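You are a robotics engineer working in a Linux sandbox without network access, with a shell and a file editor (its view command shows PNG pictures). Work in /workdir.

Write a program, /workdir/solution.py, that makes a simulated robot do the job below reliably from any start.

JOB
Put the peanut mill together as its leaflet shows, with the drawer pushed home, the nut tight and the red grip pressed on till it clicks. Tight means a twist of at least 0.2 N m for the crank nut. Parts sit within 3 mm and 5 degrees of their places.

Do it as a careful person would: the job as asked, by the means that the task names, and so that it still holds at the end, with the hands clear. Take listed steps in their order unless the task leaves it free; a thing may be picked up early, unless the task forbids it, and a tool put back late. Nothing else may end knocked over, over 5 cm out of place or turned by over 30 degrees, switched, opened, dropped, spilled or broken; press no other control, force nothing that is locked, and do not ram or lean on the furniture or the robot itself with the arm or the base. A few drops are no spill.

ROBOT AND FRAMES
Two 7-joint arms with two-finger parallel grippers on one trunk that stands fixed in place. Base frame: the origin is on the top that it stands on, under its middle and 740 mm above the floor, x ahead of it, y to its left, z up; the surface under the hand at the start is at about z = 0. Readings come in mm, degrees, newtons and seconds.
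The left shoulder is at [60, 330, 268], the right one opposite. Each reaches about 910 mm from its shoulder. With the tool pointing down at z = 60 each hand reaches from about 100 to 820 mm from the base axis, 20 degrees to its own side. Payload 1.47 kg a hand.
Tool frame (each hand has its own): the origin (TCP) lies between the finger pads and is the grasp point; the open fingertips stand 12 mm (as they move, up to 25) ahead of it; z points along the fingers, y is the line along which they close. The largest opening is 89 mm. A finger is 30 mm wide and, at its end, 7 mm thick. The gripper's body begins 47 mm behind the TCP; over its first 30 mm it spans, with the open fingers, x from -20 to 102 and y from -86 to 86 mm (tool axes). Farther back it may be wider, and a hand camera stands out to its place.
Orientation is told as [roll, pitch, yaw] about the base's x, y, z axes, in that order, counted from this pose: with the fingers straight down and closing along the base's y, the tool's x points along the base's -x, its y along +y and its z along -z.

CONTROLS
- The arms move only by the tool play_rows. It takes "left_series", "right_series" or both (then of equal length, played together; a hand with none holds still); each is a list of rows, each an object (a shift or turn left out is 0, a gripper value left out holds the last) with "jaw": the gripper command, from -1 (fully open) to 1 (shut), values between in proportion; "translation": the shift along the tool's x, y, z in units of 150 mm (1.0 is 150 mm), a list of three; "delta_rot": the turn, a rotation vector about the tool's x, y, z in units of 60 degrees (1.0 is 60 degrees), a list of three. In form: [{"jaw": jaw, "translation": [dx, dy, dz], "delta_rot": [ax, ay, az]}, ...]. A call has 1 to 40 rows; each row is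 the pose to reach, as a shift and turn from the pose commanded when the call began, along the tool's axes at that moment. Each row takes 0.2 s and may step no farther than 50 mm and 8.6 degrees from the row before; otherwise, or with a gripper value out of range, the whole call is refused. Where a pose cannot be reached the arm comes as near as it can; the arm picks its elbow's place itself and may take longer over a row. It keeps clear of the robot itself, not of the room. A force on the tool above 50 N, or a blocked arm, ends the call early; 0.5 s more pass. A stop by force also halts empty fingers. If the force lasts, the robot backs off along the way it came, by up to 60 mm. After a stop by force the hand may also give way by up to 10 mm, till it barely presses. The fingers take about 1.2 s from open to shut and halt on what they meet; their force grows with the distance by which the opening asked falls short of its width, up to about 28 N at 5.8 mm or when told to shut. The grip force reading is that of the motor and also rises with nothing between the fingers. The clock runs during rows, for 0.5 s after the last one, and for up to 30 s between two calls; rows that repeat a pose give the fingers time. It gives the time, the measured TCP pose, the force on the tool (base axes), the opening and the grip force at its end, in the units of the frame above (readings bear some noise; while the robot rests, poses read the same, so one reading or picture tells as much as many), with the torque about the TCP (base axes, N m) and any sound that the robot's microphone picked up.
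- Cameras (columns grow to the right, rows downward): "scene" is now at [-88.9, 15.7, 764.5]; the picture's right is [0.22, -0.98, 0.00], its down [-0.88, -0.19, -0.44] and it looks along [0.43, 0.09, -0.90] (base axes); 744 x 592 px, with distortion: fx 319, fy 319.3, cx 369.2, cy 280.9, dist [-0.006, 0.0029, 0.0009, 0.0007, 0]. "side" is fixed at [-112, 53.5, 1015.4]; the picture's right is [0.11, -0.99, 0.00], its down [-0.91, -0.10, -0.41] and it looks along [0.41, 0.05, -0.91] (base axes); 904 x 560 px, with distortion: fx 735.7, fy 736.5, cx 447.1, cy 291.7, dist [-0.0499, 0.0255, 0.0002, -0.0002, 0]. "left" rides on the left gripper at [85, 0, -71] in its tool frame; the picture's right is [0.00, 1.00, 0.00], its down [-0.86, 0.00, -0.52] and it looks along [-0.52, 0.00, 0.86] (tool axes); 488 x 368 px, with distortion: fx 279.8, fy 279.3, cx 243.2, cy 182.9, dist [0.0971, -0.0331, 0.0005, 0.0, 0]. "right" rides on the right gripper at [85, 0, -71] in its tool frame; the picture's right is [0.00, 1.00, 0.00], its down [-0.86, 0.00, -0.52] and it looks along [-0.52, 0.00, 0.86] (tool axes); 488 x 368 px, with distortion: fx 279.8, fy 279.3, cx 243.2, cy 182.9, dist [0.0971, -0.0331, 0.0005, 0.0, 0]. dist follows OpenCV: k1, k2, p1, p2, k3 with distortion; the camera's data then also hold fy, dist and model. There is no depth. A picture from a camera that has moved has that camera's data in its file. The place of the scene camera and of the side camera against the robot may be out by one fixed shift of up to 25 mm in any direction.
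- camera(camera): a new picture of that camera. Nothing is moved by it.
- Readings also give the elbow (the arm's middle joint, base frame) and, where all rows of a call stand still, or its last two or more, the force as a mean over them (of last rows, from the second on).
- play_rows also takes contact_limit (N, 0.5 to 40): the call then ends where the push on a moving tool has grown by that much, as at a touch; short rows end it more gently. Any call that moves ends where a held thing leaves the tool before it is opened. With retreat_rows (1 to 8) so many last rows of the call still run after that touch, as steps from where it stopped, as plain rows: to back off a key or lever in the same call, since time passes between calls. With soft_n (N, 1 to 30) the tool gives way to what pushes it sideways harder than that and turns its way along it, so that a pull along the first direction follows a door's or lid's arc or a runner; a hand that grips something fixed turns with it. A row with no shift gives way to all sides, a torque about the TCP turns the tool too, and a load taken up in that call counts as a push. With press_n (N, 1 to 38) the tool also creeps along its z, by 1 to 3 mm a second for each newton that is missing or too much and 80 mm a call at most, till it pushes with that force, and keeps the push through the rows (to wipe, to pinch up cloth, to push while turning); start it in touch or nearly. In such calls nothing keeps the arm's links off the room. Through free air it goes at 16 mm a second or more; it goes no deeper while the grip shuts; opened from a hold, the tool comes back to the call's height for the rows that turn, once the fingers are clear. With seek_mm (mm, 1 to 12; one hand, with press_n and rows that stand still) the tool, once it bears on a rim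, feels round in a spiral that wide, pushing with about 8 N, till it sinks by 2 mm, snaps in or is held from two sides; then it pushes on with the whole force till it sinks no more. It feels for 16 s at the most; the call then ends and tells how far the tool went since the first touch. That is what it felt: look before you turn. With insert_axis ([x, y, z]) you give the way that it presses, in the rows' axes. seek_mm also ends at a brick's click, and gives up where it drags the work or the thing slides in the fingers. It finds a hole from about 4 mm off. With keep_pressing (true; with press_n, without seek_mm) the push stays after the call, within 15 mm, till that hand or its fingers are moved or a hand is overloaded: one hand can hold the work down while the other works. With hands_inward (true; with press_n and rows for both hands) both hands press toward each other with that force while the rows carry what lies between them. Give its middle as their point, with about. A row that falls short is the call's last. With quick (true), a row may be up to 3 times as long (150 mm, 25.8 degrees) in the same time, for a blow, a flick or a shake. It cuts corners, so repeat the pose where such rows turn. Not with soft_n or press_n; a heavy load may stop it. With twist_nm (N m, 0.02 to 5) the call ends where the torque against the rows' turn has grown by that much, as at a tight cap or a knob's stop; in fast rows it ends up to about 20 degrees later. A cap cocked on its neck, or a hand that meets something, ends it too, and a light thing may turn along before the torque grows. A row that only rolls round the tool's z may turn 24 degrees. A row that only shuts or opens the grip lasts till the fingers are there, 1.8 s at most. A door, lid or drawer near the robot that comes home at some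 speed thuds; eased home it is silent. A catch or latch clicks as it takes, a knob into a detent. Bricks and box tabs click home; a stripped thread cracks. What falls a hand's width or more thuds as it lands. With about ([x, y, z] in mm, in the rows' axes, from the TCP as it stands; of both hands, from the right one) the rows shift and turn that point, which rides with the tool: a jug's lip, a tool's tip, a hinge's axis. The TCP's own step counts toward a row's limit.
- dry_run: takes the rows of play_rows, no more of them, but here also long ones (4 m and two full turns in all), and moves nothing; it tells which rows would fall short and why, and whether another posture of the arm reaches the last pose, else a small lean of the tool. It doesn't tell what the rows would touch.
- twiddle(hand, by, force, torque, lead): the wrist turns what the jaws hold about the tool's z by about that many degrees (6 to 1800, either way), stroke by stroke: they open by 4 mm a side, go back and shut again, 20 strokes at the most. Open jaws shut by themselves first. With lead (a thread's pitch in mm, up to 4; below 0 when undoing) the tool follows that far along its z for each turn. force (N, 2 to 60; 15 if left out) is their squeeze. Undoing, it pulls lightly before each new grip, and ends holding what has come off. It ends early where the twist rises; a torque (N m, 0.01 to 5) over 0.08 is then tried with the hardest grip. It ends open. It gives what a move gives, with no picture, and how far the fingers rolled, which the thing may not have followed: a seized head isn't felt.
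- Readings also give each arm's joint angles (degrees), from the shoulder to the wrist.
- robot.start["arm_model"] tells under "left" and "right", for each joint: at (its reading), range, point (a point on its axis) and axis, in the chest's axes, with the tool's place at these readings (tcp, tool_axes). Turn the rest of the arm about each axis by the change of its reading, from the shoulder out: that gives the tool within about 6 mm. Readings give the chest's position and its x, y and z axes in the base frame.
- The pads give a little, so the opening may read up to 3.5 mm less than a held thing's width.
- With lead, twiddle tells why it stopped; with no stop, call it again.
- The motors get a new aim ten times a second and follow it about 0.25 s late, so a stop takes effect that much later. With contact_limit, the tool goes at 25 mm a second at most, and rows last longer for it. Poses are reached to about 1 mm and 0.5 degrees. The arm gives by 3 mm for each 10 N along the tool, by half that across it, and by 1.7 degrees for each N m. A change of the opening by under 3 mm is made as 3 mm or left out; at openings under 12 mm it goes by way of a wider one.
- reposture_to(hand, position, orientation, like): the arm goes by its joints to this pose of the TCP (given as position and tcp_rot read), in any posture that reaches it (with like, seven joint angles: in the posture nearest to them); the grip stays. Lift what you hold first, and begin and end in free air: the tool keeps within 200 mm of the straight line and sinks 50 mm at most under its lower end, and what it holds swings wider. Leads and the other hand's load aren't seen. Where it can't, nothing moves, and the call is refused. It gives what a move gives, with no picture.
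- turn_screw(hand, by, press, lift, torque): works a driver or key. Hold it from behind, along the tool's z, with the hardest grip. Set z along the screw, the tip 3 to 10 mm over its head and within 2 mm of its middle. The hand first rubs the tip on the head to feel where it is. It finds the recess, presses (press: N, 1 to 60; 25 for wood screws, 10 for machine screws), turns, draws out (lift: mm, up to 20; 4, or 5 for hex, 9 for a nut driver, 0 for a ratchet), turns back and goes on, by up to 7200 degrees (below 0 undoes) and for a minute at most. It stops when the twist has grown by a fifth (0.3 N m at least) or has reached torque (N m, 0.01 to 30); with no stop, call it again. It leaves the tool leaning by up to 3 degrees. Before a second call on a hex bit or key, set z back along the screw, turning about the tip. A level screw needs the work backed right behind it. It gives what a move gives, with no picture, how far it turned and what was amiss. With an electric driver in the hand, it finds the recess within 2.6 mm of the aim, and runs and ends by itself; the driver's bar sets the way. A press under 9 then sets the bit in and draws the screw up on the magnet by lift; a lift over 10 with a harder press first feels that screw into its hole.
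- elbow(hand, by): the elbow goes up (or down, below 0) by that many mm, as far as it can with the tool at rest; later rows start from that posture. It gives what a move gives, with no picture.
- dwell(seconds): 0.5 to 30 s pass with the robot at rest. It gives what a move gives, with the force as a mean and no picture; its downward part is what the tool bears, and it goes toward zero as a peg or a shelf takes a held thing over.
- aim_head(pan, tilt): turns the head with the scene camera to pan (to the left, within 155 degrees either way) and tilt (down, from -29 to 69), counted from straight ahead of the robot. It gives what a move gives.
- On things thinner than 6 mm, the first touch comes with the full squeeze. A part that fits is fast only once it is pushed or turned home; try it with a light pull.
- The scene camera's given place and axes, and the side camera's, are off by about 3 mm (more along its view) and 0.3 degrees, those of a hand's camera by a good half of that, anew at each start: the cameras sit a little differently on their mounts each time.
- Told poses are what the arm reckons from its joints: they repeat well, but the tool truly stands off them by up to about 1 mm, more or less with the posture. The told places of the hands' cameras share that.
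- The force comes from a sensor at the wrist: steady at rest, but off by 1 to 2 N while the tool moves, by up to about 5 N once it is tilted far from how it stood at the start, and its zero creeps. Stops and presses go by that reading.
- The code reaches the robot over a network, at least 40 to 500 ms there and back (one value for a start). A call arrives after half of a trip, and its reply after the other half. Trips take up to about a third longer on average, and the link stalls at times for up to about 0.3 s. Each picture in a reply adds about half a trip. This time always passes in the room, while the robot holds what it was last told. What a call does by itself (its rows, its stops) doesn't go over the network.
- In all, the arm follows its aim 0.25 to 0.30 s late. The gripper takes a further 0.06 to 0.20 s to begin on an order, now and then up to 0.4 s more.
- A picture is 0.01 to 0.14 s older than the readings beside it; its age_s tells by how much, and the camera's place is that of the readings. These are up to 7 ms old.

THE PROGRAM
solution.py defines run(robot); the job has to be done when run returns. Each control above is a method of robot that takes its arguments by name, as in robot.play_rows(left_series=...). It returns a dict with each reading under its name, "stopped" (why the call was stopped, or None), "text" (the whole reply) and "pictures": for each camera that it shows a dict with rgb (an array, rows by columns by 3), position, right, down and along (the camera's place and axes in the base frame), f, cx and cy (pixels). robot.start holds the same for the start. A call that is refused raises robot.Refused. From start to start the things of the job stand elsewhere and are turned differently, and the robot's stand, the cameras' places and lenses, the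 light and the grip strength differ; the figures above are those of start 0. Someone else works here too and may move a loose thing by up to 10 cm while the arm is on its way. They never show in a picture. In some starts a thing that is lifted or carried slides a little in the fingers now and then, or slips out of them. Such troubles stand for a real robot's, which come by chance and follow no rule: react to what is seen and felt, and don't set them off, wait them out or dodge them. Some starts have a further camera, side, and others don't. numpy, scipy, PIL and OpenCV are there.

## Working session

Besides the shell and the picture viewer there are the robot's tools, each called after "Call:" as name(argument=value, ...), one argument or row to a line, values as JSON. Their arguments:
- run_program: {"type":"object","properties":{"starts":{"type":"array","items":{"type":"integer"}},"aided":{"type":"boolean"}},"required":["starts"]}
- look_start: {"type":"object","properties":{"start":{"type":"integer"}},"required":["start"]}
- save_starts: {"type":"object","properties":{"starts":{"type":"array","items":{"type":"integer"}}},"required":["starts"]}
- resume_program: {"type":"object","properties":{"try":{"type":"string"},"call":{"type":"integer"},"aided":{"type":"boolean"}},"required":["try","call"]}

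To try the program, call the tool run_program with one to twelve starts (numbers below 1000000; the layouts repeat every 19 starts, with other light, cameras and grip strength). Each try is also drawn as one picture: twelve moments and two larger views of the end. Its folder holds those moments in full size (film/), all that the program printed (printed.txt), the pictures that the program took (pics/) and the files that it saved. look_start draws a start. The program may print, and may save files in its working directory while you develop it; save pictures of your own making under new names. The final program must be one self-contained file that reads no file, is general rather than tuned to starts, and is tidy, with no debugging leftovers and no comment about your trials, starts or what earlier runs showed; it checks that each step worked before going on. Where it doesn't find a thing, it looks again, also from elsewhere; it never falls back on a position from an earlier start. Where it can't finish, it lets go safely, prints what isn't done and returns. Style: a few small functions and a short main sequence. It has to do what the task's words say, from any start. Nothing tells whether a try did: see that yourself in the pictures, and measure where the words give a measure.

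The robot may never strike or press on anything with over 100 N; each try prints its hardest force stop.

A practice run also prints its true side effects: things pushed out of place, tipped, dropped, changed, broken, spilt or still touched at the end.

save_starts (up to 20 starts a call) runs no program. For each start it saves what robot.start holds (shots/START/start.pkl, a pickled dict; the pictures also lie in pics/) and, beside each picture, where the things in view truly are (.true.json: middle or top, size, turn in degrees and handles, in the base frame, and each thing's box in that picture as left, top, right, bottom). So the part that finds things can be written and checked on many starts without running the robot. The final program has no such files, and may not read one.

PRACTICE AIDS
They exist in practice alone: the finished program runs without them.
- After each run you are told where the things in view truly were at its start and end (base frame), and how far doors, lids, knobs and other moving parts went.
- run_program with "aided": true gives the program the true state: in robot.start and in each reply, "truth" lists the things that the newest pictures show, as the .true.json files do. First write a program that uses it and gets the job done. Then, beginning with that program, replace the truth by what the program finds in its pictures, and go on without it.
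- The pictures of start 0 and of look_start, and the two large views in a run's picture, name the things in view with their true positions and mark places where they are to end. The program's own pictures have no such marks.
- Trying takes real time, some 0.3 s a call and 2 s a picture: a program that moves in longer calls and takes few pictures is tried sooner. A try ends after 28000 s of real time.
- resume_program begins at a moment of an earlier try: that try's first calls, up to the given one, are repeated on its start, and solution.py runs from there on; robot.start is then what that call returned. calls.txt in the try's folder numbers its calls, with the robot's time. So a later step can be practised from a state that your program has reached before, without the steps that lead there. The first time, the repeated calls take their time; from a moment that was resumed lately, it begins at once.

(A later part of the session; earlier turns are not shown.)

Call:
run_program(
  starts=[0,2,3,4,5,8,12,13,14,15,16,17],
  aided=true,
)

```text
start 0: the program ran to its end; ended at 23 s after 18 calls; force stops 0; side effects: none; picture: runs/008_start0/film.png
truly, at the start (base frame, mm): peanut mill body middle [361.0, 30.0, 50.0], turned -95.0 degrees; meal drawer middle [214.0, 185.0, 34.0], turned -35.0 degrees; grinding ring middle [195.0, 42.0, 23.0], turned -170.0 degrees; grinding spindle middle [348.0, -94.0, 22.0], turned 63.0 degrees; mill hopper middle [403.0, 380.0, 40.0], turned 69.0 degrees; spindle guide middle [363.0, 199.0, 22.0], turned 23.0 degrees; mill crank middle [481.0, -209.0, 24.0], turned -44.0 degrees; crank nut middle [386.0, -248.0, 19.0], turned -175.0 degrees; crank grip middle [120.0, -254.0, 13.0], turned 63.0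 degrees; peanut mill board middle [351.0, 65.0, 12.0], turned -91.0 degrees; peanut mill leaflet middle [643.0, 82.0, 133.0], turned -90.0 degrees
truly, at the end (base frame, mm): peanut mill body middle [361.0, 30.0, 50.0], turned -95.0 degrees; meal drawer middle [214.0, 185.0, 34.0], turned -35.0 degrees; grinding ring middle [195.0, 42.0, 23.0], turned -170.0 degrees; grinding spindle middle [348.0, -94.0, 22.0], turned 63.0 degrees; mill hopper middle [403.0, 380.0, 40.0], turned 69.0 degrees; spindle guide middle [363.0, 199.0, 22.0], turned 23.0 degrees; mill crank middle [481.0, -209.0, 24.0], turned -44.0 degrees; crank nut middle [386.0, -248.0, 19.0], turned -175.0 degrees; crank grip middle [120.0, -254.0, 13.0], turned 63.0 degrees; peanut mill board middle [351.0, 65.0, 12.0], turned -91.0 degrees; peanut mill leaflet middle [643.0, 82.0, 133.0], turned -90.0 degrees
0 0 0 0 0 0 0 0

start 2: the program ran to its end; ended at 25 s after 18 calls; force stops 0; side effects: none; picture: runs/008_start2/film.png
truly, at the start (base frame, mm): peanut mill body middle [378.0, -34.0, 50.0], turned 90.0 degrees; meal drawer middle [228.0, 149.0, 34.0], turned 125.0 degrees; grinding ring middle [192.0, -270.0, 20.0], turned 57.0 degrees; grinding spindle middle [369.0, -139.0, 69.0], turned -137.0 degrees; mill hopper middle [364.0, 330.0, 40.0], turned 170.0 degrees; spindle guide middle [455.0, 155.0, 22.0], turned -90.0 degrees; mill crank middle [382.0, -320.0, 24.0], turned -42.0 degrees; crank nut middle [392.0, -220.0, 19.0], turned 160.0 degrees; crank grip middle [231.0, 14.0, 25.0], turned 133.0 degrees; lid finial middle [440.0, 17.0, 647.0], turned -90.0 degrees; new year tray board middle [560.0, -153.0, 626.0], turned -90.0 degrees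; peanut mill board middle [370.0, 0.0, 12.0], turned -90.0 degrees; window lid middle [590.0, 112.0, 661.0], turned -90.0 degrees; peanut mill leaflet middle [643.0, -14.0, 133.0], turned -90.0 degrees
truly, at the end (base frame, mm): peanut mill body middle [378.0, -34.0, 50.0], turned 90.0 degrees; meal drawer middle [228.0, 149.0, 34.0], turned 125.0 degrees; grinding ring middle [192.0, -270.0, 20.0], turned 57.0 degrees; grinding spindle middle [369.0, -139.0, 69.0], turned -137.0 degrees; mill hopper middle [364.0, 330.0, 40.0], turned 170.0 degrees; spindle guide middle [455.0, 155.0, 22.0], turned -90.0 degrees; mill crank middle [382.0, -320.0, 24.0], turned -42.0 degrees; crank nut middle [392.0, -220.0, 19.0], turned 160.0 degrees; crank grip middle [231.0, 14.0, 25.0], turned 133.0 degrees; peanut mill board middle [370.0, 0.0, 12.0], turned -90.0 degrees; peanut mill leaflet middle [643.0, -14.0, 133.0], turned -90.0 degrees; new year tray board middle [560.0, -153.0, 626.0], turned -90.0 degrees; lid finial middle [440.0, 17.0, 647.0], turned -90.0 degrees
0 0 0 0 0 0 0 0

start 3: the program ran to its end; ended at 30 s after 19 calls; force stops 0; side effects: none; picture: runs/008_start3/film.png
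truly, at the start (base frame, mm): peanut mill body middle [319.0, -148.0, 50.0], turned 149.0 degrees; meal drawer middle [265.0, 166.0, 34.0], turned -175.0 degrees; grinding ring middle [305.0, -290.0, 23.0], turned -178.0 degrees; grinding spindle middle [462.0, -130.0, 69.0], turned 73.0 degrees; mill hopper middle [501.0, 337.0, 40.0], turned -72.0 degrees; spindle guide middle [455.0, 155.0, 22.0], turned -90.0 degrees; mill crank middle [493.0, -45.0, 24.0], turned 79.0 degrees; crank nut middle [518.0, -318.0, 19.0], turned 131.0 degrees; crank grip middle [173.0, -337.0, 18.0], turned -176.0 degrees; lid finial middle [440.0, 17.0, 647.0], turned -90.0 degrees; roast peanut dish middle [452.0, -309.0, 649.0], turned -90.0 degrees; green pea dish middle [452.0, -403.0, 649.0], turned -90.0 degrees; peanut mill board middle [370.0, 0.0, 12.0], turned -90.0 degrees; peanut roll dish middle [452.0, -497.0, 649.0], turned -90.0 degrees; sesame ball dish middle [560.0, -309.0, 649.0], turned -90.0 degrees; new year tray board middle [560.0, -153.0, 626.0], turned -90.0 degrees
truly, at the end (base frame, mm): peanut mill body middle [319.0, -148.0, 50.0], turned 149.0 degrees; meal drawer middle [265.0, 166.0, 34.0], turned -175.0 degrees; grinding ring middle [305.0, -290.0, 23.0], turned -178.0 degrees; grinding spindle middle [462.0, -130.0, 69.0], turned 73.0 degrees; mill hopper middle [501.0, 337.0, 40.0], turned -72.0 degrees; spindle guide middle [455.0, 155.0, 22.0], turned -90.0 degrees; mill crank middle [493.0, -45.0, 24.0], turned 79.0 degrees; crank nut middle [518.0, -318.0, 19.0], turned 131.0 degrees; crank grip middle [173.0, -337.0, 18.0], turned -176.0 degrees; peanut mill board middle [370.0, 0.0, 12.0], turned -90.0 degrees; peanut mill leaflet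 middle [650.0, 13.0, 133.0], turned -90.0 degrees; new year tray board middle [560.0, -153.0, 626.0], turned -90.0 degrees; lid finial middle [440.0, 17.0, 647.0], turned -90.0 degrees; new year tray middle [580.0, -135.0, 643.0], turned -90.0 degrees
0 0 0 0 0 0 0 0

start 4: the program ran to its end; ended at 21 s after 18 calls; force stops 0; side effects: none; picture: runs/008_start4/film.png
truly, at the start (base frame, mm): peanut mill body middle [377.0, -41.0, 50.0], turned 113.0 degrees; meal drawer middle [138.0, 6.0, 31.0], turned 174.0 degrees; grinding ring middle [176.0, -289.0, 23.0], turned 86.0 degrees; grinding spindle middle [472.0, -309.0, 69.0], turned -65.0 degrees; mill hopper middle [413.0, 348.0, 40.0], turned -124.0 degrees; spindle guide middle [365.0, 131.0, 22.0], turned 175.0 degrees; mill crank middle [279.0, -341.0, 24.0], turned -17.0 degrees; crank nut middle [310.0, -186.0, 19.0], turned 35.0 degrees; crank grip middle [162.0, -129.0, 25.0], turned -109.0 degrees; peanut mill board middle [320.0, 0.0, 12.0], turned -90.0 degrees; peanut mill leaflet middle [596.0, 56.0, 133.0], turned -90.0 degrees; roast peanut dish middle [402.0, -309.0, 649.0], turned -90.0 degrees; lid finial middle [390.0, 17.0, 647.0], turned -90.0 degrees; new year tray board middle [510.0, -153.0, 626.0], turned -90.0 degrees
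truly, at the end (base frame, mm): peanut mill body middle [377.0, -41.0, 50.0], turned 113.0 degrees; meal drawer middle [138.0, 6.0, 31.0], turned 174.0 degrees; grinding ring middle [176.0, -289.0, 23.0], turned 86.0 degrees; grinding spindle middle [472.0, -309.0, 69.0], turned -65.0 degrees; mill hopper middle [413.0, 348.0, 40.0], turned -124.0 degrees; spindle guide middle [365.0, 131.0, 22.0], turned 175.0 degrees; mill crank middle [279.0, -341.0, 24.0], turned -17.0 degrees; crank nut middle [310.0, -186.0, 19.0], turned 35.0 degrees; crank grip middle [162.0, -129.0, 25.0], turned -109.0 degrees; peanut mill leaflet middle [596.0, 56.0, 133.0], turned -90.0 degrees; peanut mill board middle [320.0, 0.0, 12.0], turned -90.0 degrees; new year tray board middle [510.0, -153.0, 626.0], turned -90.0 degrees; lid finial middle [390.0, 17.0, 647.0], turned -90.0 degrees
0 0 0 0 0 0 0 0

start 5: the program ran to its end; ended at 26 s after 18 calls; force stops 0; side effects: none; picture: runs/008_start5/film.png
truly, at the start (base frame, mm): peanut mill body middle [351.0, 83.0, 50.0], turned 168.0 degrees; meal drawer middle [245.0, 325.0, 34.0], turned 14.0 degrees; grinding ring middle [280.0, -231.0, 23.0], turned -125.0 degrees; grinding spindle middle [487.0, 87.0, 69.0], turned 178.0 degrees; mill hopper middle [348.0, 487.0, 40.0], turned 44.0 degrees; spindle guide middle [443.0, 325.0, 22.0], turned -89.0 degrees; mill crank middle [348.0, -174.0, 24.0], turned 100.0 degrees; crank nut middle [488.0, 35.0, 19.0], turned -105.0 degrees; crank grip middle [202.0, 62.0, 25.0], turned 158.0 degrees; peanut mill leaflet middle [642.0, 100.0, 133.0], turned -90.0 degrees; peanut mill board middle [346.0, 118.0, 12.0], turned -88.0 degrees; new year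 tray board middle [560.0, -53.0, 626.0], turned -90.0 degrees; lid finial middle [440.0, 117.0, 647.0], turned -90.0 degrees; new year tray middle [580.0, -35.0, 643.0], turned -90.0 degrees; roast peanut dish middle [452.0, -209.0, 649.0], turned -90.0 degrees; window lid middle [590.0, 212.0, 661.0], turned -90.0 degrees
truly, at the end (base frame, mm): peanut mill body middle [351.0, 83.0, 50.0], turned 168.0 degrees; meal drawer middle [245.0, 325.0, 34.0], turned 14.0 degrees; grinding ring middle [280.0, -231.0, 23.0], turned -125.0 degrees; grinding spindle middle [487.0, 87.0, 69.0], turned 178.0 degrees; mill hopper middle [348.0, 487.0, 40.0], turned 44.0 degrees; spindle guide middle [443.0, 325.0, 22.0], turned -89.0 degrees; mill crank middle [348.0, -174.0, 24.0], turned 100.0 degrees; crank nut middle [488.0, 35.0, 19.0], turned -105.0 degrees; crank grip middle [202.0, 62.0, 25.0], turned 158.0 degrees; peanut mill board middle [346.0, 118.0, 12.0], turned -88.0 degrees; peanut mill leaflet middle [642.0, 100.0, 133.0], turned -90.0 degrees; new year tray board middle [560.0, -53.0, 626.0], turned -90.0 degrees; lid finial middle [440.0, 117.0, 647.0], turned -90.0 degrees; roast peanut dish middle [452.0, -209.0, 649.0], turned -90.0 degrees; new year tray middle [580.0, -35.0, 643.0], turned -90.0 degrees
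0 0 0 0 0 0 0 0

start 8: the program ran to its end; ended at 22 s after 18 calls; force stops 0; side effects: none; picture: runs/008_start8/film.png
truly, at the start (base frame, mm): peanut mill body middle [412.0, -31.0, 50.0], turned -11.0 degrees; meal drawer middle [307.0, 238.0, 34.0], turned 146.0 degrees; grinding ring middle [176.0, 81.0, 18.0], turned 90.0 degrees; grinding spindle middle [511.0, -119.0, 22.0], turned 136.0 degrees; mill hopper middle [485.0, 317.0, 40.0], turned 100.0 degrees; spindle guide middle [451.0, 160.0, 22.0], turned -90.0 degrees; mill crank middle [429.0, -291.0, 24.0], turned 79.0 degrees; crank nut middle [318.0, -336.0, 19.0], turned -147.0 degrees; crank grip middle [117.0, -218.0, 13.0], turned -43.0 degrees; lid finial middle [440.0, 17.0, 647.0], turned -90.0 degrees; peanut mill board middle [366.0, 5.0, 12.0], turned -90.0 degrees; roast peanut dish middle [452.0, -309.0, 649.0], turned -90.0 degrees; new year tray board middle [560.0, -153.0, 626.0], turned -90.0 degrees; green pea dish middle [452.0, -403.0, 649.0], turned -90.0 degrees; peanut mill leaflet middle [642.0, 0.0, 133.0], turned -90.0 degrees
truly, at the end (base frame, mm): peanut mill body middle [412.0, -31.0, 50.0], turned -11.0 degrees; meal drawer middle [307.0, 238.0, 34.0], turned 146.0 degrees; grinding ring middle [176.0, 81.0, 18.0], turned 90.0 degrees; grinding spindle middle [511.0, -119.0, 22.0], turned 136.0 degrees; mill hopper middle [485.0, 317.0, 40.0], turned 100.0 degrees; spindle guide middle [451.0, 160.0, 22.0], turned -90.0 degrees; mill crank middle [429.0, -291.0, 24.0], turned 79.0 degrees; crank nut middle [318.0, -336.0, 19.0], turned -147.0 degrees; crank grip middle [117.0, -218.0, 13.0], turned -43.0 degrees; peanut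 mill board middle [366.0, 5.0, 12.0], turned -90.0 degrees; peanut mill leaflet middle [642.0, 0.0, 133.0], turned -90.0 degrees; new year tray board middle [560.0, -153.0, 626.0], turned -90.0 degrees; lid finial middle [440.0, 17.0, 647.0], turned -90.0 degrees
0 0 0 0 0 0 0 0

start 12: the program ran to its end; ended at 23 s after 18 calls; force stops 0; side effects: none; picture: runs/008_start12/film.png
truly, at the start (base frame, mm): peanut mill body middle [337.0, -41.0, 50.0], turned 114.0 degrees; meal drawer middle [292.0, 193.0, 34.0], turned 64.0 degrees; grinding ring middle [183.0, -171.0, 18.0], turned 124.0 degrees; grinding spindle middle [479.0, -92.0, 69.0], turned -135.0 degrees; mill hopper middle [337.0, 339.0, 40.0], turned 77.0 degrees; spindle guide middle [466.0, 179.0, 22.0], turned 5.0 degrees; mill crank middle [355.0, -320.0, 24.0], turned -170.0 degrees; crank nut middle [320.0, -216.0, 19.0], turned 107.0 degrees; crank grip middle [164.0, -19.0, 13.0], turned 155.0 degrees; peanut mill board middle [370.0, 0.0, 12.0], turned -90.0 degrees; roast peanut dish middle [452.0, -309.0, 649.0], turned -90.0 degrees; peanut mill leaflet middle [642.0, 0.0, 133.0], turned -90.0 degrees; new year tray board middle [560.0, -153.0, 626.0], turned -90.0 degrees; green pea dish middle [452.0, -403.0, 649.0], turned -90.0 degrees
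truly, at the end (base frame, mm): peanut mill body middle [337.0, -41.0, 50.0], turned 114.0 degrees; meal drawer middle [292.0, 193.0, 34.0], turned 64.0 degrees; grinding ring middle [183.0, -171.0, 18.0], turned 124.0 degrees; grinding spindle middle [479.0, -92.0, 69.0], turned -135.0 degrees; mill hopper middle [337.0, 339.0, 40.0], turned 77.0 degrees; spindle guide middle [466.0, 179.0, 22.0], turned 5.0 degrees; mill crank middle [355.0, -320.0, 24.0], turned -170.0 degrees; crank nut middle [320.0, -216.0, 19.0], turned 107.0 degrees; crank grip middle [164.0, -19.0, 13.0], turned 155.0 degrees; peanut mill board middle [370.0, 0.0, 12.0], turned -90.0 degrees; peanut mill leaflet middle [642.0, 0.0, 133.0], turned -90.0 degrees; new year tray board middle [560.0, -153.0, 626.0], turned -90.0 degrees
0 0 0 0 0 0 0 0

start 13: the program ran to its end; ended at 30 s after 19 calls; force stops 0; side effects: none; picture: runs/008_start13/film.png
truly, at the start (base frame, mm): peanut mill body middle [319.0, -336.0, 50.0], turned -38.0 degrees; meal drawer middle [299.0, 29.0, 34.0], turned 104.0 degrees; grinding ring middle [207.0, -170.0, 23.0], turned -79.0 degrees; grinding spindle middle [392.0, -186.0, 69.0], turned -130.0 degrees; mill hopper middle [467.0, 293.0, 40.0], turned -113.0 degrees; spindle guide middle [455.0, 155.0, 22.0], turned -90.0 degrees; mill crank middle [492.0, -277.0, 24.0], turned 33.0 degrees; crank nut middle [516.0, -159.0, 19.0], turned -83.0 degrees; crank grip middle [224.0, -63.0, 25.0], turned 19.0 degrees; peanut mill board middle [370.0, 0.0, 12.0], turned -90.0 degrees; peanut mill leaflet middle [647.0, -4.0, 133.0], turned -91.0 degrees; lid finial middle [440.0, 17.0, 647.0], turned -90.0 degrees; green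 pea dish middle [452.0, -403.0, 649.0], turned -90.0 degrees; roast peanut dish middle [452.0, -309.0, 649.0], turned -90.0 degrees; new year tray board middle [560.0, -153.0, 626.0], turned -90.0 degrees; new year tray middle [580.0, -135.0, 643.0], turned -90.0 degrees
truly, at the end (base frame, mm): peanut mill body middle [319.0, -336.0, 50.0], turned -38.0 degrees; meal drawer middle [299.0, 29.0, 34.0], turned 104.0 degrees; grinding ring middle [207.0, -170.0, 23.0], turned -79.0 degrees; grinding spindle middle [392.0, -186.0, 69.0], turned -130.0 degrees; mill hopper middle [467.0, 293.0, 40.0], turned -113.0 degrees; spindle guide middle [455.0, 155.0, 22.0], turned -90.0 degrees; mill crank middle [492.0, -277.0, 24.0], turned 33.0 degrees; crank nut middle [516.0, -159.0, 19.0], turned -83.0 degrees; crank grip middle [224.0, -63.0, 25.0], turned 19.0 degrees; peanut mill board middle [370.0, 0.0, 12.0], turned -90.0 degrees; peanut mill leaflet middle [647.0, -4.0, 133.0], turned -91.0 degrees; new year tray board middle [560.0, -153.0, 626.0], turned -90.0 degrees; lid finial middle [440.0, 17.0, 647.0], turned -90.0 degrees; new year tray middle [580.0, -135.0, 643.0], turned -90.0 degrees
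0 0 0 0 0 0 0 0

start 14: the program ran to its end; ended at 33 s after 19 calls; force stops 0; side effects: none; picture: runs/008_start14/film.png
truly, at the start (base frame, mm): peanut mill body middle [395.0, -13.0, 50.0], turned 44.0 degrees; meal drawer middle [201.0, -60.0, 34.0], turned 168.0 degrees; grinding ring middle [260.0, -221.0, 23.0], turned 90.0 degrees; grinding spindle middle [488.0, -283.0, 69.0], turned -124.0 degrees; mill hopper middle [467.0, 303.0, 40.0], turned 79.0 degrees; spindle guide middle [432.0, 155.0, 22.0], turned -88.0 degrees; mill crank middle [392.0, -151.0, 24.0], turned 17.0 degrees; crank nut middle [334.0, -249.0, 19.0], turned -31.0 degrees; crank grip middle [226.0, -307.0, 25.0], turned -80.0 degrees; lid finial middle [440.0, 17.0, 647.0], turned -90.0 degrees; peanut mill board middle [353.0, -4.0, 12.0], turned -88.0 degrees; window lid middle [590.0, 112.0, 661.0], turned -90.0 degrees; peanut roll dish middle [452.0, -497.0, 649.0], turned -90.0 degrees; new year tray board middle [560.0, -153.0, 626.0], turned -90.0 degrees; new year tray middle [580.0, -135.0, 643.0], turned -90.0 degrees
truly, at the end (base frame, mm): peanut mill body middle [395.0, -13.0, 50.0], turned 44.0 degrees; meal drawer middle [201.0, -60.0, 34.0], turned 168.0 degrees; grinding ring middle [260.0, -221.0, 23.0], turned 90.0 degrees; grinding spindle middle [488.0, -283.0, 69.0], turned -124.0 degrees; mill hopper middle [467.0, 303.0, 40.0], turned 79.0 degrees; spindle guide middle [432.0, 155.0, 22.0], turned -88.0 degrees; mill crank middle [392.0, -151.0, 24.0], turned 17.0 degrees; crank nut middle [334.0, -249.0, 19.0], turned -31.0 degrees; crank grip middle [226.0, -307.0, 25.0], turned -80.0 degrees; peanut mill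 board middle [353.0, -4.0, 12.0], turned -88.0 degrees; peanut mill leaflet middle [645.0, -46.0, 133.0], turned -90.0 degrees; new year tray board middle [560.0, -153.0, 626.0], turned -90.0 degrees; lid finial middle [440.0, 17.0, 647.0], turned -90.0 degrees; new year tray middle [580.0, -135.0, 643.0], turned -90.0 degrees
0 0 0 0 0 0 0 0

start 15: the program ran to its end; ended at 31 s after 19 calls; force stops 0; side effects: none; picture: runs/008_start15/film.png
truly, at the start (base frame, mm): peanut mill body middle [437.0, -92.0, 50.0], turned 8.0 degrees; meal drawer middle [207.0, 115.0, 34.0], turned -122.0 degrees; grinding ring middle [307.0, -285.0, 23.0], turned 104.0 degrees; grinding spindle middle [415.0, -310.0, 69.0], turned 102.0 degrees; mill hopper middle [347.0, 257.0, 40.0], turned 21.0 degrees; spindle guide middle [496.0, 278.0, 22.0], turned -111.0 degrees; mill crank middle [442.0, -388.0, 24.0], turned 3.0 degrees; crank nut middle [313.0, -69.0, 19.0], turned -81.0 degrees; crank grip middle [175.0, -195.0, 18.0], turned -150.0 degrees; peanut mill board middle [370.0, -50.0, 12.0], turned -90.0 degrees; lid finial middle [440.0, -33.0, 647.0], turned -90.0 degrees; peanut mill leaflet middle [642.0, -50.0, 133.0], turned -90.0 degrees; new year tray board middle [560.0, -203.0, 626.0], turned -90.0 degrees; window lid middle [590.0, 62.0, 661.0], turned -90.0 degrees
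truly, at the end (base frame, mm): peanut mill body middle [437.0, -92.0, 50.0], turned 8.0 degrees; meal drawer middle [207.0, 115.0, 34.0], turned -122.0 degrees; grinding ring middle [307.0, -285.0, 23.0], turned 104.0 degrees; grinding spindle middle [415.0, -310.0, 69.0], turned 102.0 degrees; mill hopper middle [347.0, 257.0, 40.0], turned 21.0 degrees; spindle guide middle [496.0, 278.0, 22.0], turned -111.0 degrees; mill crank middle [442.0, -388.0, 24.0], turned 3.0 degrees; crank nut middle [313.0, -69.0, 19.0], turned -81.0 degrees; crank grip middle [175.0, -195.0, 18.0], turned -150.0 degrees; peanut mill board middle [370.0, -50.0, 12.0], turned -90.0 degrees; peanut mill leaflet middle [642.0, -50.0, 133.0], turned -90.0 degrees; lid finial middle [440.0, -33.0, 647.0], turned -90.0 degrees; new year tray board middle [560.0, -203.0, 626.0], turned -90.0 degrees
0 0 0 0 0 0 0 0

start 16: the program ran to its end; ended at 28 s after 18 calls; force stops 0; side effects: none; picture: runs/008_start16/film.png
truly, at the start (base frame, mm): peanut mill body middle [301.0, 70.0, 50.0], turned -90.0 degrees; meal drawer middle [146.0, -64.0, 34.0], turned 10.0 degrees; grinding ring middle [136.0, -177.0, 21.0], turned -103.0 degrees; grinding spindle middle [342.0, -44.0, 69.0], turned 88.0 degrees; mill hopper middle [348.0, 371.0, 40.0], turned -7.0 degrees; spindle guide middle [224.0, 358.0, 22.0], turned -1.0 degrees; mill crank middle [321.0, -127.0, 24.0], turned -114.0 degrees; crank nut middle [381.0, -164.0, 19.0], turned 168.0 degrees; crank grip middle [195.0, 41.0, 25.0], turned 175.0 degrees; peanut mill leaflet middle [592.0, 50.0, 133.0], turned -90.0 degrees; peanut mill board middle [311.0, 70.0, 12.0], turned -90.0 degrees; new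 year tray board middle [510.0, -103.0, 626.0], turned -90.0 degrees; roast peanut dish middle [402.0, -259.0, 649.0], turned -90.0 degrees
truly, at the end (base frame, mm): peanut mill body middle [301.0, 70.0, 50.0], turned -90.0 degrees; meal drawer middle [146.0, -64.0, 34.0], turned 10.0 degrees; grinding ring middle [136.0, -177.0, 21.0], turned -103.0 degrees; grinding spindle middle [342.0, -44.0, 69.0], turned 88.0 degrees; mill hopper middle [348.0, 371.0, 40.0], turned -7.0 degrees; spindle guide middle [224.0, 358.0, 22.0], turned -1.0 degrees; mill crank middle [321.0, -127.0, 24.0], turned -114.0 degrees; crank nut middle [381.0, -164.0, 19.0], turned 168.0 degrees; crank grip middle [195.0, 41.0, 25.0], turned 175.0 degrees; peanut mill leaflet middle [592.0, 50.0, 133.0], turned -90.0 degrees; peanut mill board middle [311.0, 70.0, 12.0], turned -90.0 degrees; new year tray board middle [510.0, -103.0, 626.0], turned -90.0 degrees; roast peanut dish middle [402.0, -259.0, 649.0], turned -90.0 degrees
0 0 0 0 0 0 0 0

start 17: the program ran to its end; ended at 23 s after 18 calls; force stops 0; side effects: none; picture: runs/008_start17/film.png
truly, at the start (base frame, mm): peanut mill body middle [373.0, 19.0, 50.0], turned 115.0 degrees; meal drawer middle [239.0, 208.0, 34.0], turned -166.0 degrees; grinding ring middle [131.0, -180.0, 18.0], turned 107.0 degrees; grinding spindle middle [375.0, -298.0, 69.0], turned -72.0 degrees; mill hopper middle [295.0, 371.0, 40.0], turned 116.0 degrees; spindle guide middle [405.0, 205.0, 22.0], turned -90.0 degrees; mill crank middle [312.0, -134.0, 24.0], turned -58.0 degrees; crank nut middle [282.0, -292.0, 19.0], turned -12.0 degrees; crank grip middle [239.0, -144.0, 25.0], turned -96.0 degrees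; peanut mill board middle [320.0, 50.0, 12.0], turned -90.0 degrees; peanut mill leaflet middle [592.0, 50.0, 133.0], turned -90.0 degrees; new year tray board middle [510.0, -103.0, 626.0], turned -90.0 degrees
truly, at the end (base frame, mm): peanut mill body middle [373.0, 19.0, 50.0], turned 115.0 degrees; meal drawer middle [239.0, 208.0, 34.0], turned -166.0 degrees; grinding ring middle [131.0, -180.0, 18.0], turned 107.0 degrees; grinding spindle middle [375.0, -298.0, 69.0], turned -72.0 degrees; mill hopper middle [295.0, 371.0, 40.0], turned 116.0 degrees; spindle guide middle [405.0, 205.0, 22.0], turned -90.0 degrees; mill crank middle [312.0, -134.0, 24.0], turned -58.0 degrees; crank nut middle [282.0, -292.0, 19.0], turned -12.0 degrees; crank grip middle [239.0, -144.0, 25.0], turned -96.0 degrees; peanut mill leaflet middle [592.0, 50.0, 133.0], turned -90.0 degrees; peanut mill board middle [320.0, 50.0, 12.0], turned -90.0 degrees; new year tray board middle [510.0, -103.0, 626.0], turned -90.0 degrees
0 0 0 0 0 0 0 0
```

```bash
cd /workdir && ls . src dev runs && wc -l src/*.py dev/*.py && cat src/a_geo.py src/b_parts.py
```

```text
.:
dev
pics
runs
shots
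solution.py
src
start0
v

dev:
build.sh
cell0.py
dims.py
fing.py
fit1.pkl
geo.py
kin.py
lib0.py
mont.py
t1.py
t2.py
t3.py
vis.py
x_survey.py

runs:
002_start0
003_start0
004_start1
005_start0
006_start0
007_start1
008_start0
008_start12
008_start13
008_start14
008_start15
008_start16
008_start17
008_start2
008_start3
008_start4
008_start5
008_start8

src:
a_geo.py
b_parts.py
c_vis.py
d_arm.py
  166 src/a_geo.py
   46 src/b_parts.py
  145 src/c_vis.py
  219 src/d_arm.py
   21 dev/cell0.py
   85 dev/dims.py
   17 dev/fing.py
   18 dev/geo.py
   37 dev/kin.py
   29 dev/lib0.py
    9 dev/mont.py
  181 dev/t1.py
   18 dev/t2.py
   12 dev/t3.py
  103 dev/vis.py
   19 dev/x_survey.py
 1125 total
"""Assembles the peanut mill: drawer, ring, spindle, hopper, guide, crank, nut, grip.

Lengths are in mm, angles in degrees, poses are 4x4 matrices. Parts are found by fitting
the edges of their shapes to the hand cameras' pictures.
"""
import itertools

import cv2
import numpy as np
from scipy.sparse.csgraph import dijkstra
from scipy.spatial.transform import Rotation

# ---------------------------------------------------------------- geometry

EYE = np.eye(4)
UP = np.array([0.0, 0.0, 1.0])
DOWN = np.diag([-1.0, 1.0, -1.0, 1.0])
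inv = np.linalg.inv


class Trouble(Exception):
    """A step did not go as planned."""


def norm(v):
    return np.linalg.norm(v, axis=-1)


def unit(v):
    return v / (norm(v)[..., None] + 1e-12)


def shift(x=0.0, y=0.0, z=0.0):
    T = np.eye(4)
    T[:3, 3] = x, y, z
    return T


def turn(x=0.0, y=0.0, z=0.0):
    """The turn by a rotation vector."""
    T = np.eye(4)
    T[:3, :3] = cv2.Rodrigues(np.radians([x, y, z]))[0]
    return T


def apply(T, points):
    return np.asarray(points) @ T[:3, :3].T + T[:3, 3]


def turn_of(T):
    return Rotation.from_matrix(T[..., :3, :3]).as_rotvec(degrees=True)


def tilt_of(T):
    return np.degrees(np.arccos(np.clip(T[2, 2], -1, 1)))


def heading(v):
    return np.degrees(np.arctan2(v[1], v[0]))


def wrap(angle, period=360):
    return (angle + period / 2) % period - period / 2


def flat(x, y, z, yaw=0.0):
    return shift(x, y, z) @ turn(z=yaw)


class Box:
    def __init__(self, x, y, z, at=EYE):
        self.lo, self.hi = np.array([x, y, z], float).T
        self.at, self.back = at, inv(at)
        points, ways = [], []
        for k in range(3):
            n = max(1, int((self.hi[k] - self.lo[k]) / 2.5))
            along = self.lo[k] + (np.arange(n) + 0.5) / n * (self.hi[k] - self.lo[k])
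            for corner in itertools.product(*[r for j, r in enumerate((x, y, z)) if j != k]):
                points.append(np.insert(np.tile(np.array(corner, float), (n, 1)), k, along, 1))
                ways.append(np.tile(EYE[k, :3], (n, 1)))
        self.points, self.ways = np.vstack(points), np.vstack(ways)

    def gap(self, points):
        q = np.abs(points - (self.lo + self.hi) / 2) - (self.hi - self.lo) / 2
        return norm(np.maximum(q, 0)) + np.minimum(q.max(-1), 0)

    def edges(self, eye):
        return self.points, self.ways


class Lathe:
    """A solid of revolution about z; the profile (r, z) runs counter-clockwise."""

    def __init__(self, *profile, at=EYE):
        self.profile = np.array(profile, float)
        self.at, self.back = at, inv(at)
        points, ways = [], []
        for r, z in self.profile[self.profile[:, 0] > 0]:
            a = np.linspace(0, 2 * np.pi, max(16, int(2.5 * r)), endpoint=False)
            points.append(np.c_[r * np.cos(a), r * np.sin(a), 0 * a + z])
            ways.append(np.c_[-np.sin(a), np.cos(a), 0 * a])
        self.points, self.ways = np.vstack(points), np.vstack(ways)
        self.lo = np.array([0, self.profile[:, 1].min() - 30])
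        solid = np.zeros(np.ceil((self.profile.max(0) + 30 - self.lo) * 8).astype(int)[::-1], np.uint8)
        cv2.fillPoly(solid, [np.round((self.profile - self.lo) * 8).astype(np.int32)], 1)
        outside, inside = (cv2.distanceTransform(m, cv2.DIST_L2, 5) for m in (1 - solid, solid))
        self.table = (outside - inside) / 8

    def gap(self, points):
        q = (np.stack([np.hypot(points[..., 0], points[..., 1]), points[..., 2]], -1) - self.lo) * 8
        k = np.clip(q, 0, np.array(self.table.shape[::-1]) - 1)
        cell = np.round(k).astype(int)
        return self.table[cell[..., 1], cell[..., 0]] + norm(q - k) / 8

    def edges(self, eye):
        """The rims, and the outline of each outer face as seen from the eye."""
        points, ways = [self.points], [self.ways]
        far, towards = np.hypot(*eye[:2]) + 1e-9, np.arctan2(eye[1], eye[0])
        for a, b in zip(self.profile, np.roll(self.profile, -1, 0)):
            dr, dz = b - a
            cos = (a[0] + dr / dz * (eye[2] - a[1])) / far if dz > 0.5 else 1
            if abs(cos) < 1:
                n = max(1, int(norm(b - a) / 2))
                line = a + (b - a) * (np.arange(n)[:, None] + 0.5) / n
                for t in towards + np.arccos(cos), towards - np.arccos(cos):
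                    plane = np.array([[np.cos(t), np.sin(t), 0], [0, 0, 1]])
                    points.append(line @ plane)
                    ways.append(np.tile(unit(b - a) @ plane, (n, 1)))
        return np.vstack(points), np.vstack(ways)


def tube(inner, outer, z0, z1, at=EYE):
    return Lathe((inner, z0), (outer, z0), (outer, z1), (inner, z1), at=at)


class Shape:
    SIGHT = np.cumsum(np.minimum(1.0 + 0.2 * np.arange(55), 2.8))

    def __init__(self, *solids):
        self.solids, self.seen = solids, {}
        points = np.vstack([apply(s.at, s.points) for s in solids])
        self.middle = (points.min(0) + points.max(0)) / 2
        self.radius = norm(points - self.middle).max()
        self.hull = points[np.unique(np.round(points / 9), axis=0, return_index=True)[1]]
        self.points = points

    def gap(self, points):
        return np.min([s.gap(apply(s.back, points)) for s in self.solids], 0)

    def hides(self, points, eye, depth=0.3):
        return (self.gap(points[:, None] + unit(eye - points)[:, None] * self.SIGHT[:, None]) < -depth).any(1)

    def edges(self, eye, every=1):
        """Points on the edges that the eye sees, and the edges' directions there."""
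        found = [(s, *s.edges(apply(s.back, eye))) for s in self.solids]
        points = np.vstack([apply(s.at, p) for s, p, _ in found])[::every]
        ways = np.vstack([w @ s.at[:3, :3].T for s, _, w in found])[::every]
        seen = ~self.hides(points, eye)
        return points[seen], ways[seen]

    def sketch(self, eye):
        """A few of the edges, as seen from about the eye's direction."""
        key = tuple(np.round(6 * unit(eye - self.middle)))
        if key not in self.seen:
            self.seen[key] = self.edges(self.middle + 50 * np.array(key), 1 + len(self.points) // 110)
        return self.seen[key]


# ---------------------------------------------------------------- the parts (z up when assembled)

SHAPES = {
    "body": Shape(Box((-70, 70), (-70, 70), (0, 10.3)), Box((-50, -29.2), (-50, 50), (10.3, 56)),
                  Box((29.2, 50), (-50, 50), (10.3, 56)), Box((-50, 50), (42, 50), (10.3, 56)),
                  Box((-50, 50), (-50, 50), (56, 66)), tube(26.7, 36, 66, 76), tube(0, 18.1, 65, 66),
                  tube(4.8, 8.8, 65, 66.4)),
    "hopper": Shape(Lathe((26.8, 0), (30.8, 0), (30.8, 12.8), (50, 46.6), (50, 56), (47.3, 56), (47.3, 46.8), (26.8, 12.8))),
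    "guide": Shape(tube(43.7, 54.6, 0, 10.5), tube(7.6, 11.6, 7, 20.7),
                   *[Box((-3.7, 3.7), (11, 44), (7, 10.5), turn(z=a)) for a in (0, 120, 240)]),
    "drawer": Shape(Box((-27.5, -24.5), (-31, 58), (0, 39.7)), Box((24.5, 27.5), (-31, 58), (0, 39.7)),
                    Box((-27.5, 27.5), (55, 58), (0, 39.7)), Box((-27.5, 27.5), (-31, 58), (0, 3)),
                    Box((-35, 35), (-38, -31), (0, 43)),
                    Lathe((0, 38), (3.9, 38), (3.9, 49.3), (8.8, 49.3), (8.8, 56.5), (0, 56.5), at=shift(z=22) @ turn(90))),
    "ring": Shape(tube(18.9, 26, 0, 22)),
    "stand": Shape(tube(4.8, 18, 0, 11)),
    "crank": Shape(tube(4.6, 11.1, 0, 12.4), Box((9, 78.5), (-7.1, 7.1), (0, 8.4)), tube(0, 3.6, 8.4, 24, shift(69.5))),
    "spindle": Shape(Lathe((0, 0), (4, 0), (4, 9.5), (16, 9.5), (7.5, 34), (6, 34), (6, 90.7), (4.7, 90.7), (4.7, 101),
                           (2.6, 101), (2.6, 113), (0, 113))),
    "grip": Shape(Lathe((3.8, 0), (10.6, 0), (10.6, 16.7), (13.9, 23.3), (13.9, 30.2), (7.7, 36), (0, 36), (0, 16), (3.8, 16))),
    "nut": Shape(Lathe((3.8, 0), (9, 0), (9, 4), (13.7, 4), (13.7, 14.2), (3.8, 14.2))),
    "board": Shape(Box((-170, 170), (-380, 380), (0, 12))),
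}
BOARD_TOP = 12
ROUND = ("hopper", "ring", "stand", "spindle", "grip", "nut")
# The ways in which each thing can rest: turns from upright.
STANCES = {
    "body": [EYE], "stand": [EYE],
    "hopper": [EYE, turn(y=180), turn(y=68)],
    "guide": [EYE, turn(y=167)],
    "drawer": [EYE, turn(y=90), turn(y=-90), turn(y=180), turn(x=-90)],
    "ring": [EYE, turn(y=90)],
    "crank": [EYE, turn(x=90), turn(x=-90), turn(y=-9) @ turn(x=180)],
    "spindle": [EYE, turn(y=97)],
    "grip": [EYE, turn(y=82), turn(y=180)],
    "nut": [EYE, turn(y=180), turn(y=90)],
}


def resting(name, stance):
    """The pose of a thing that rests on z = 0 with its middle over the origin."""
    shape = SHAPES[name]
    x, y, _ = apply(stance, shape.middle)
    return shift(-x, -y, -apply(stance, shape.points)[:, 2].min()) @ stance
```

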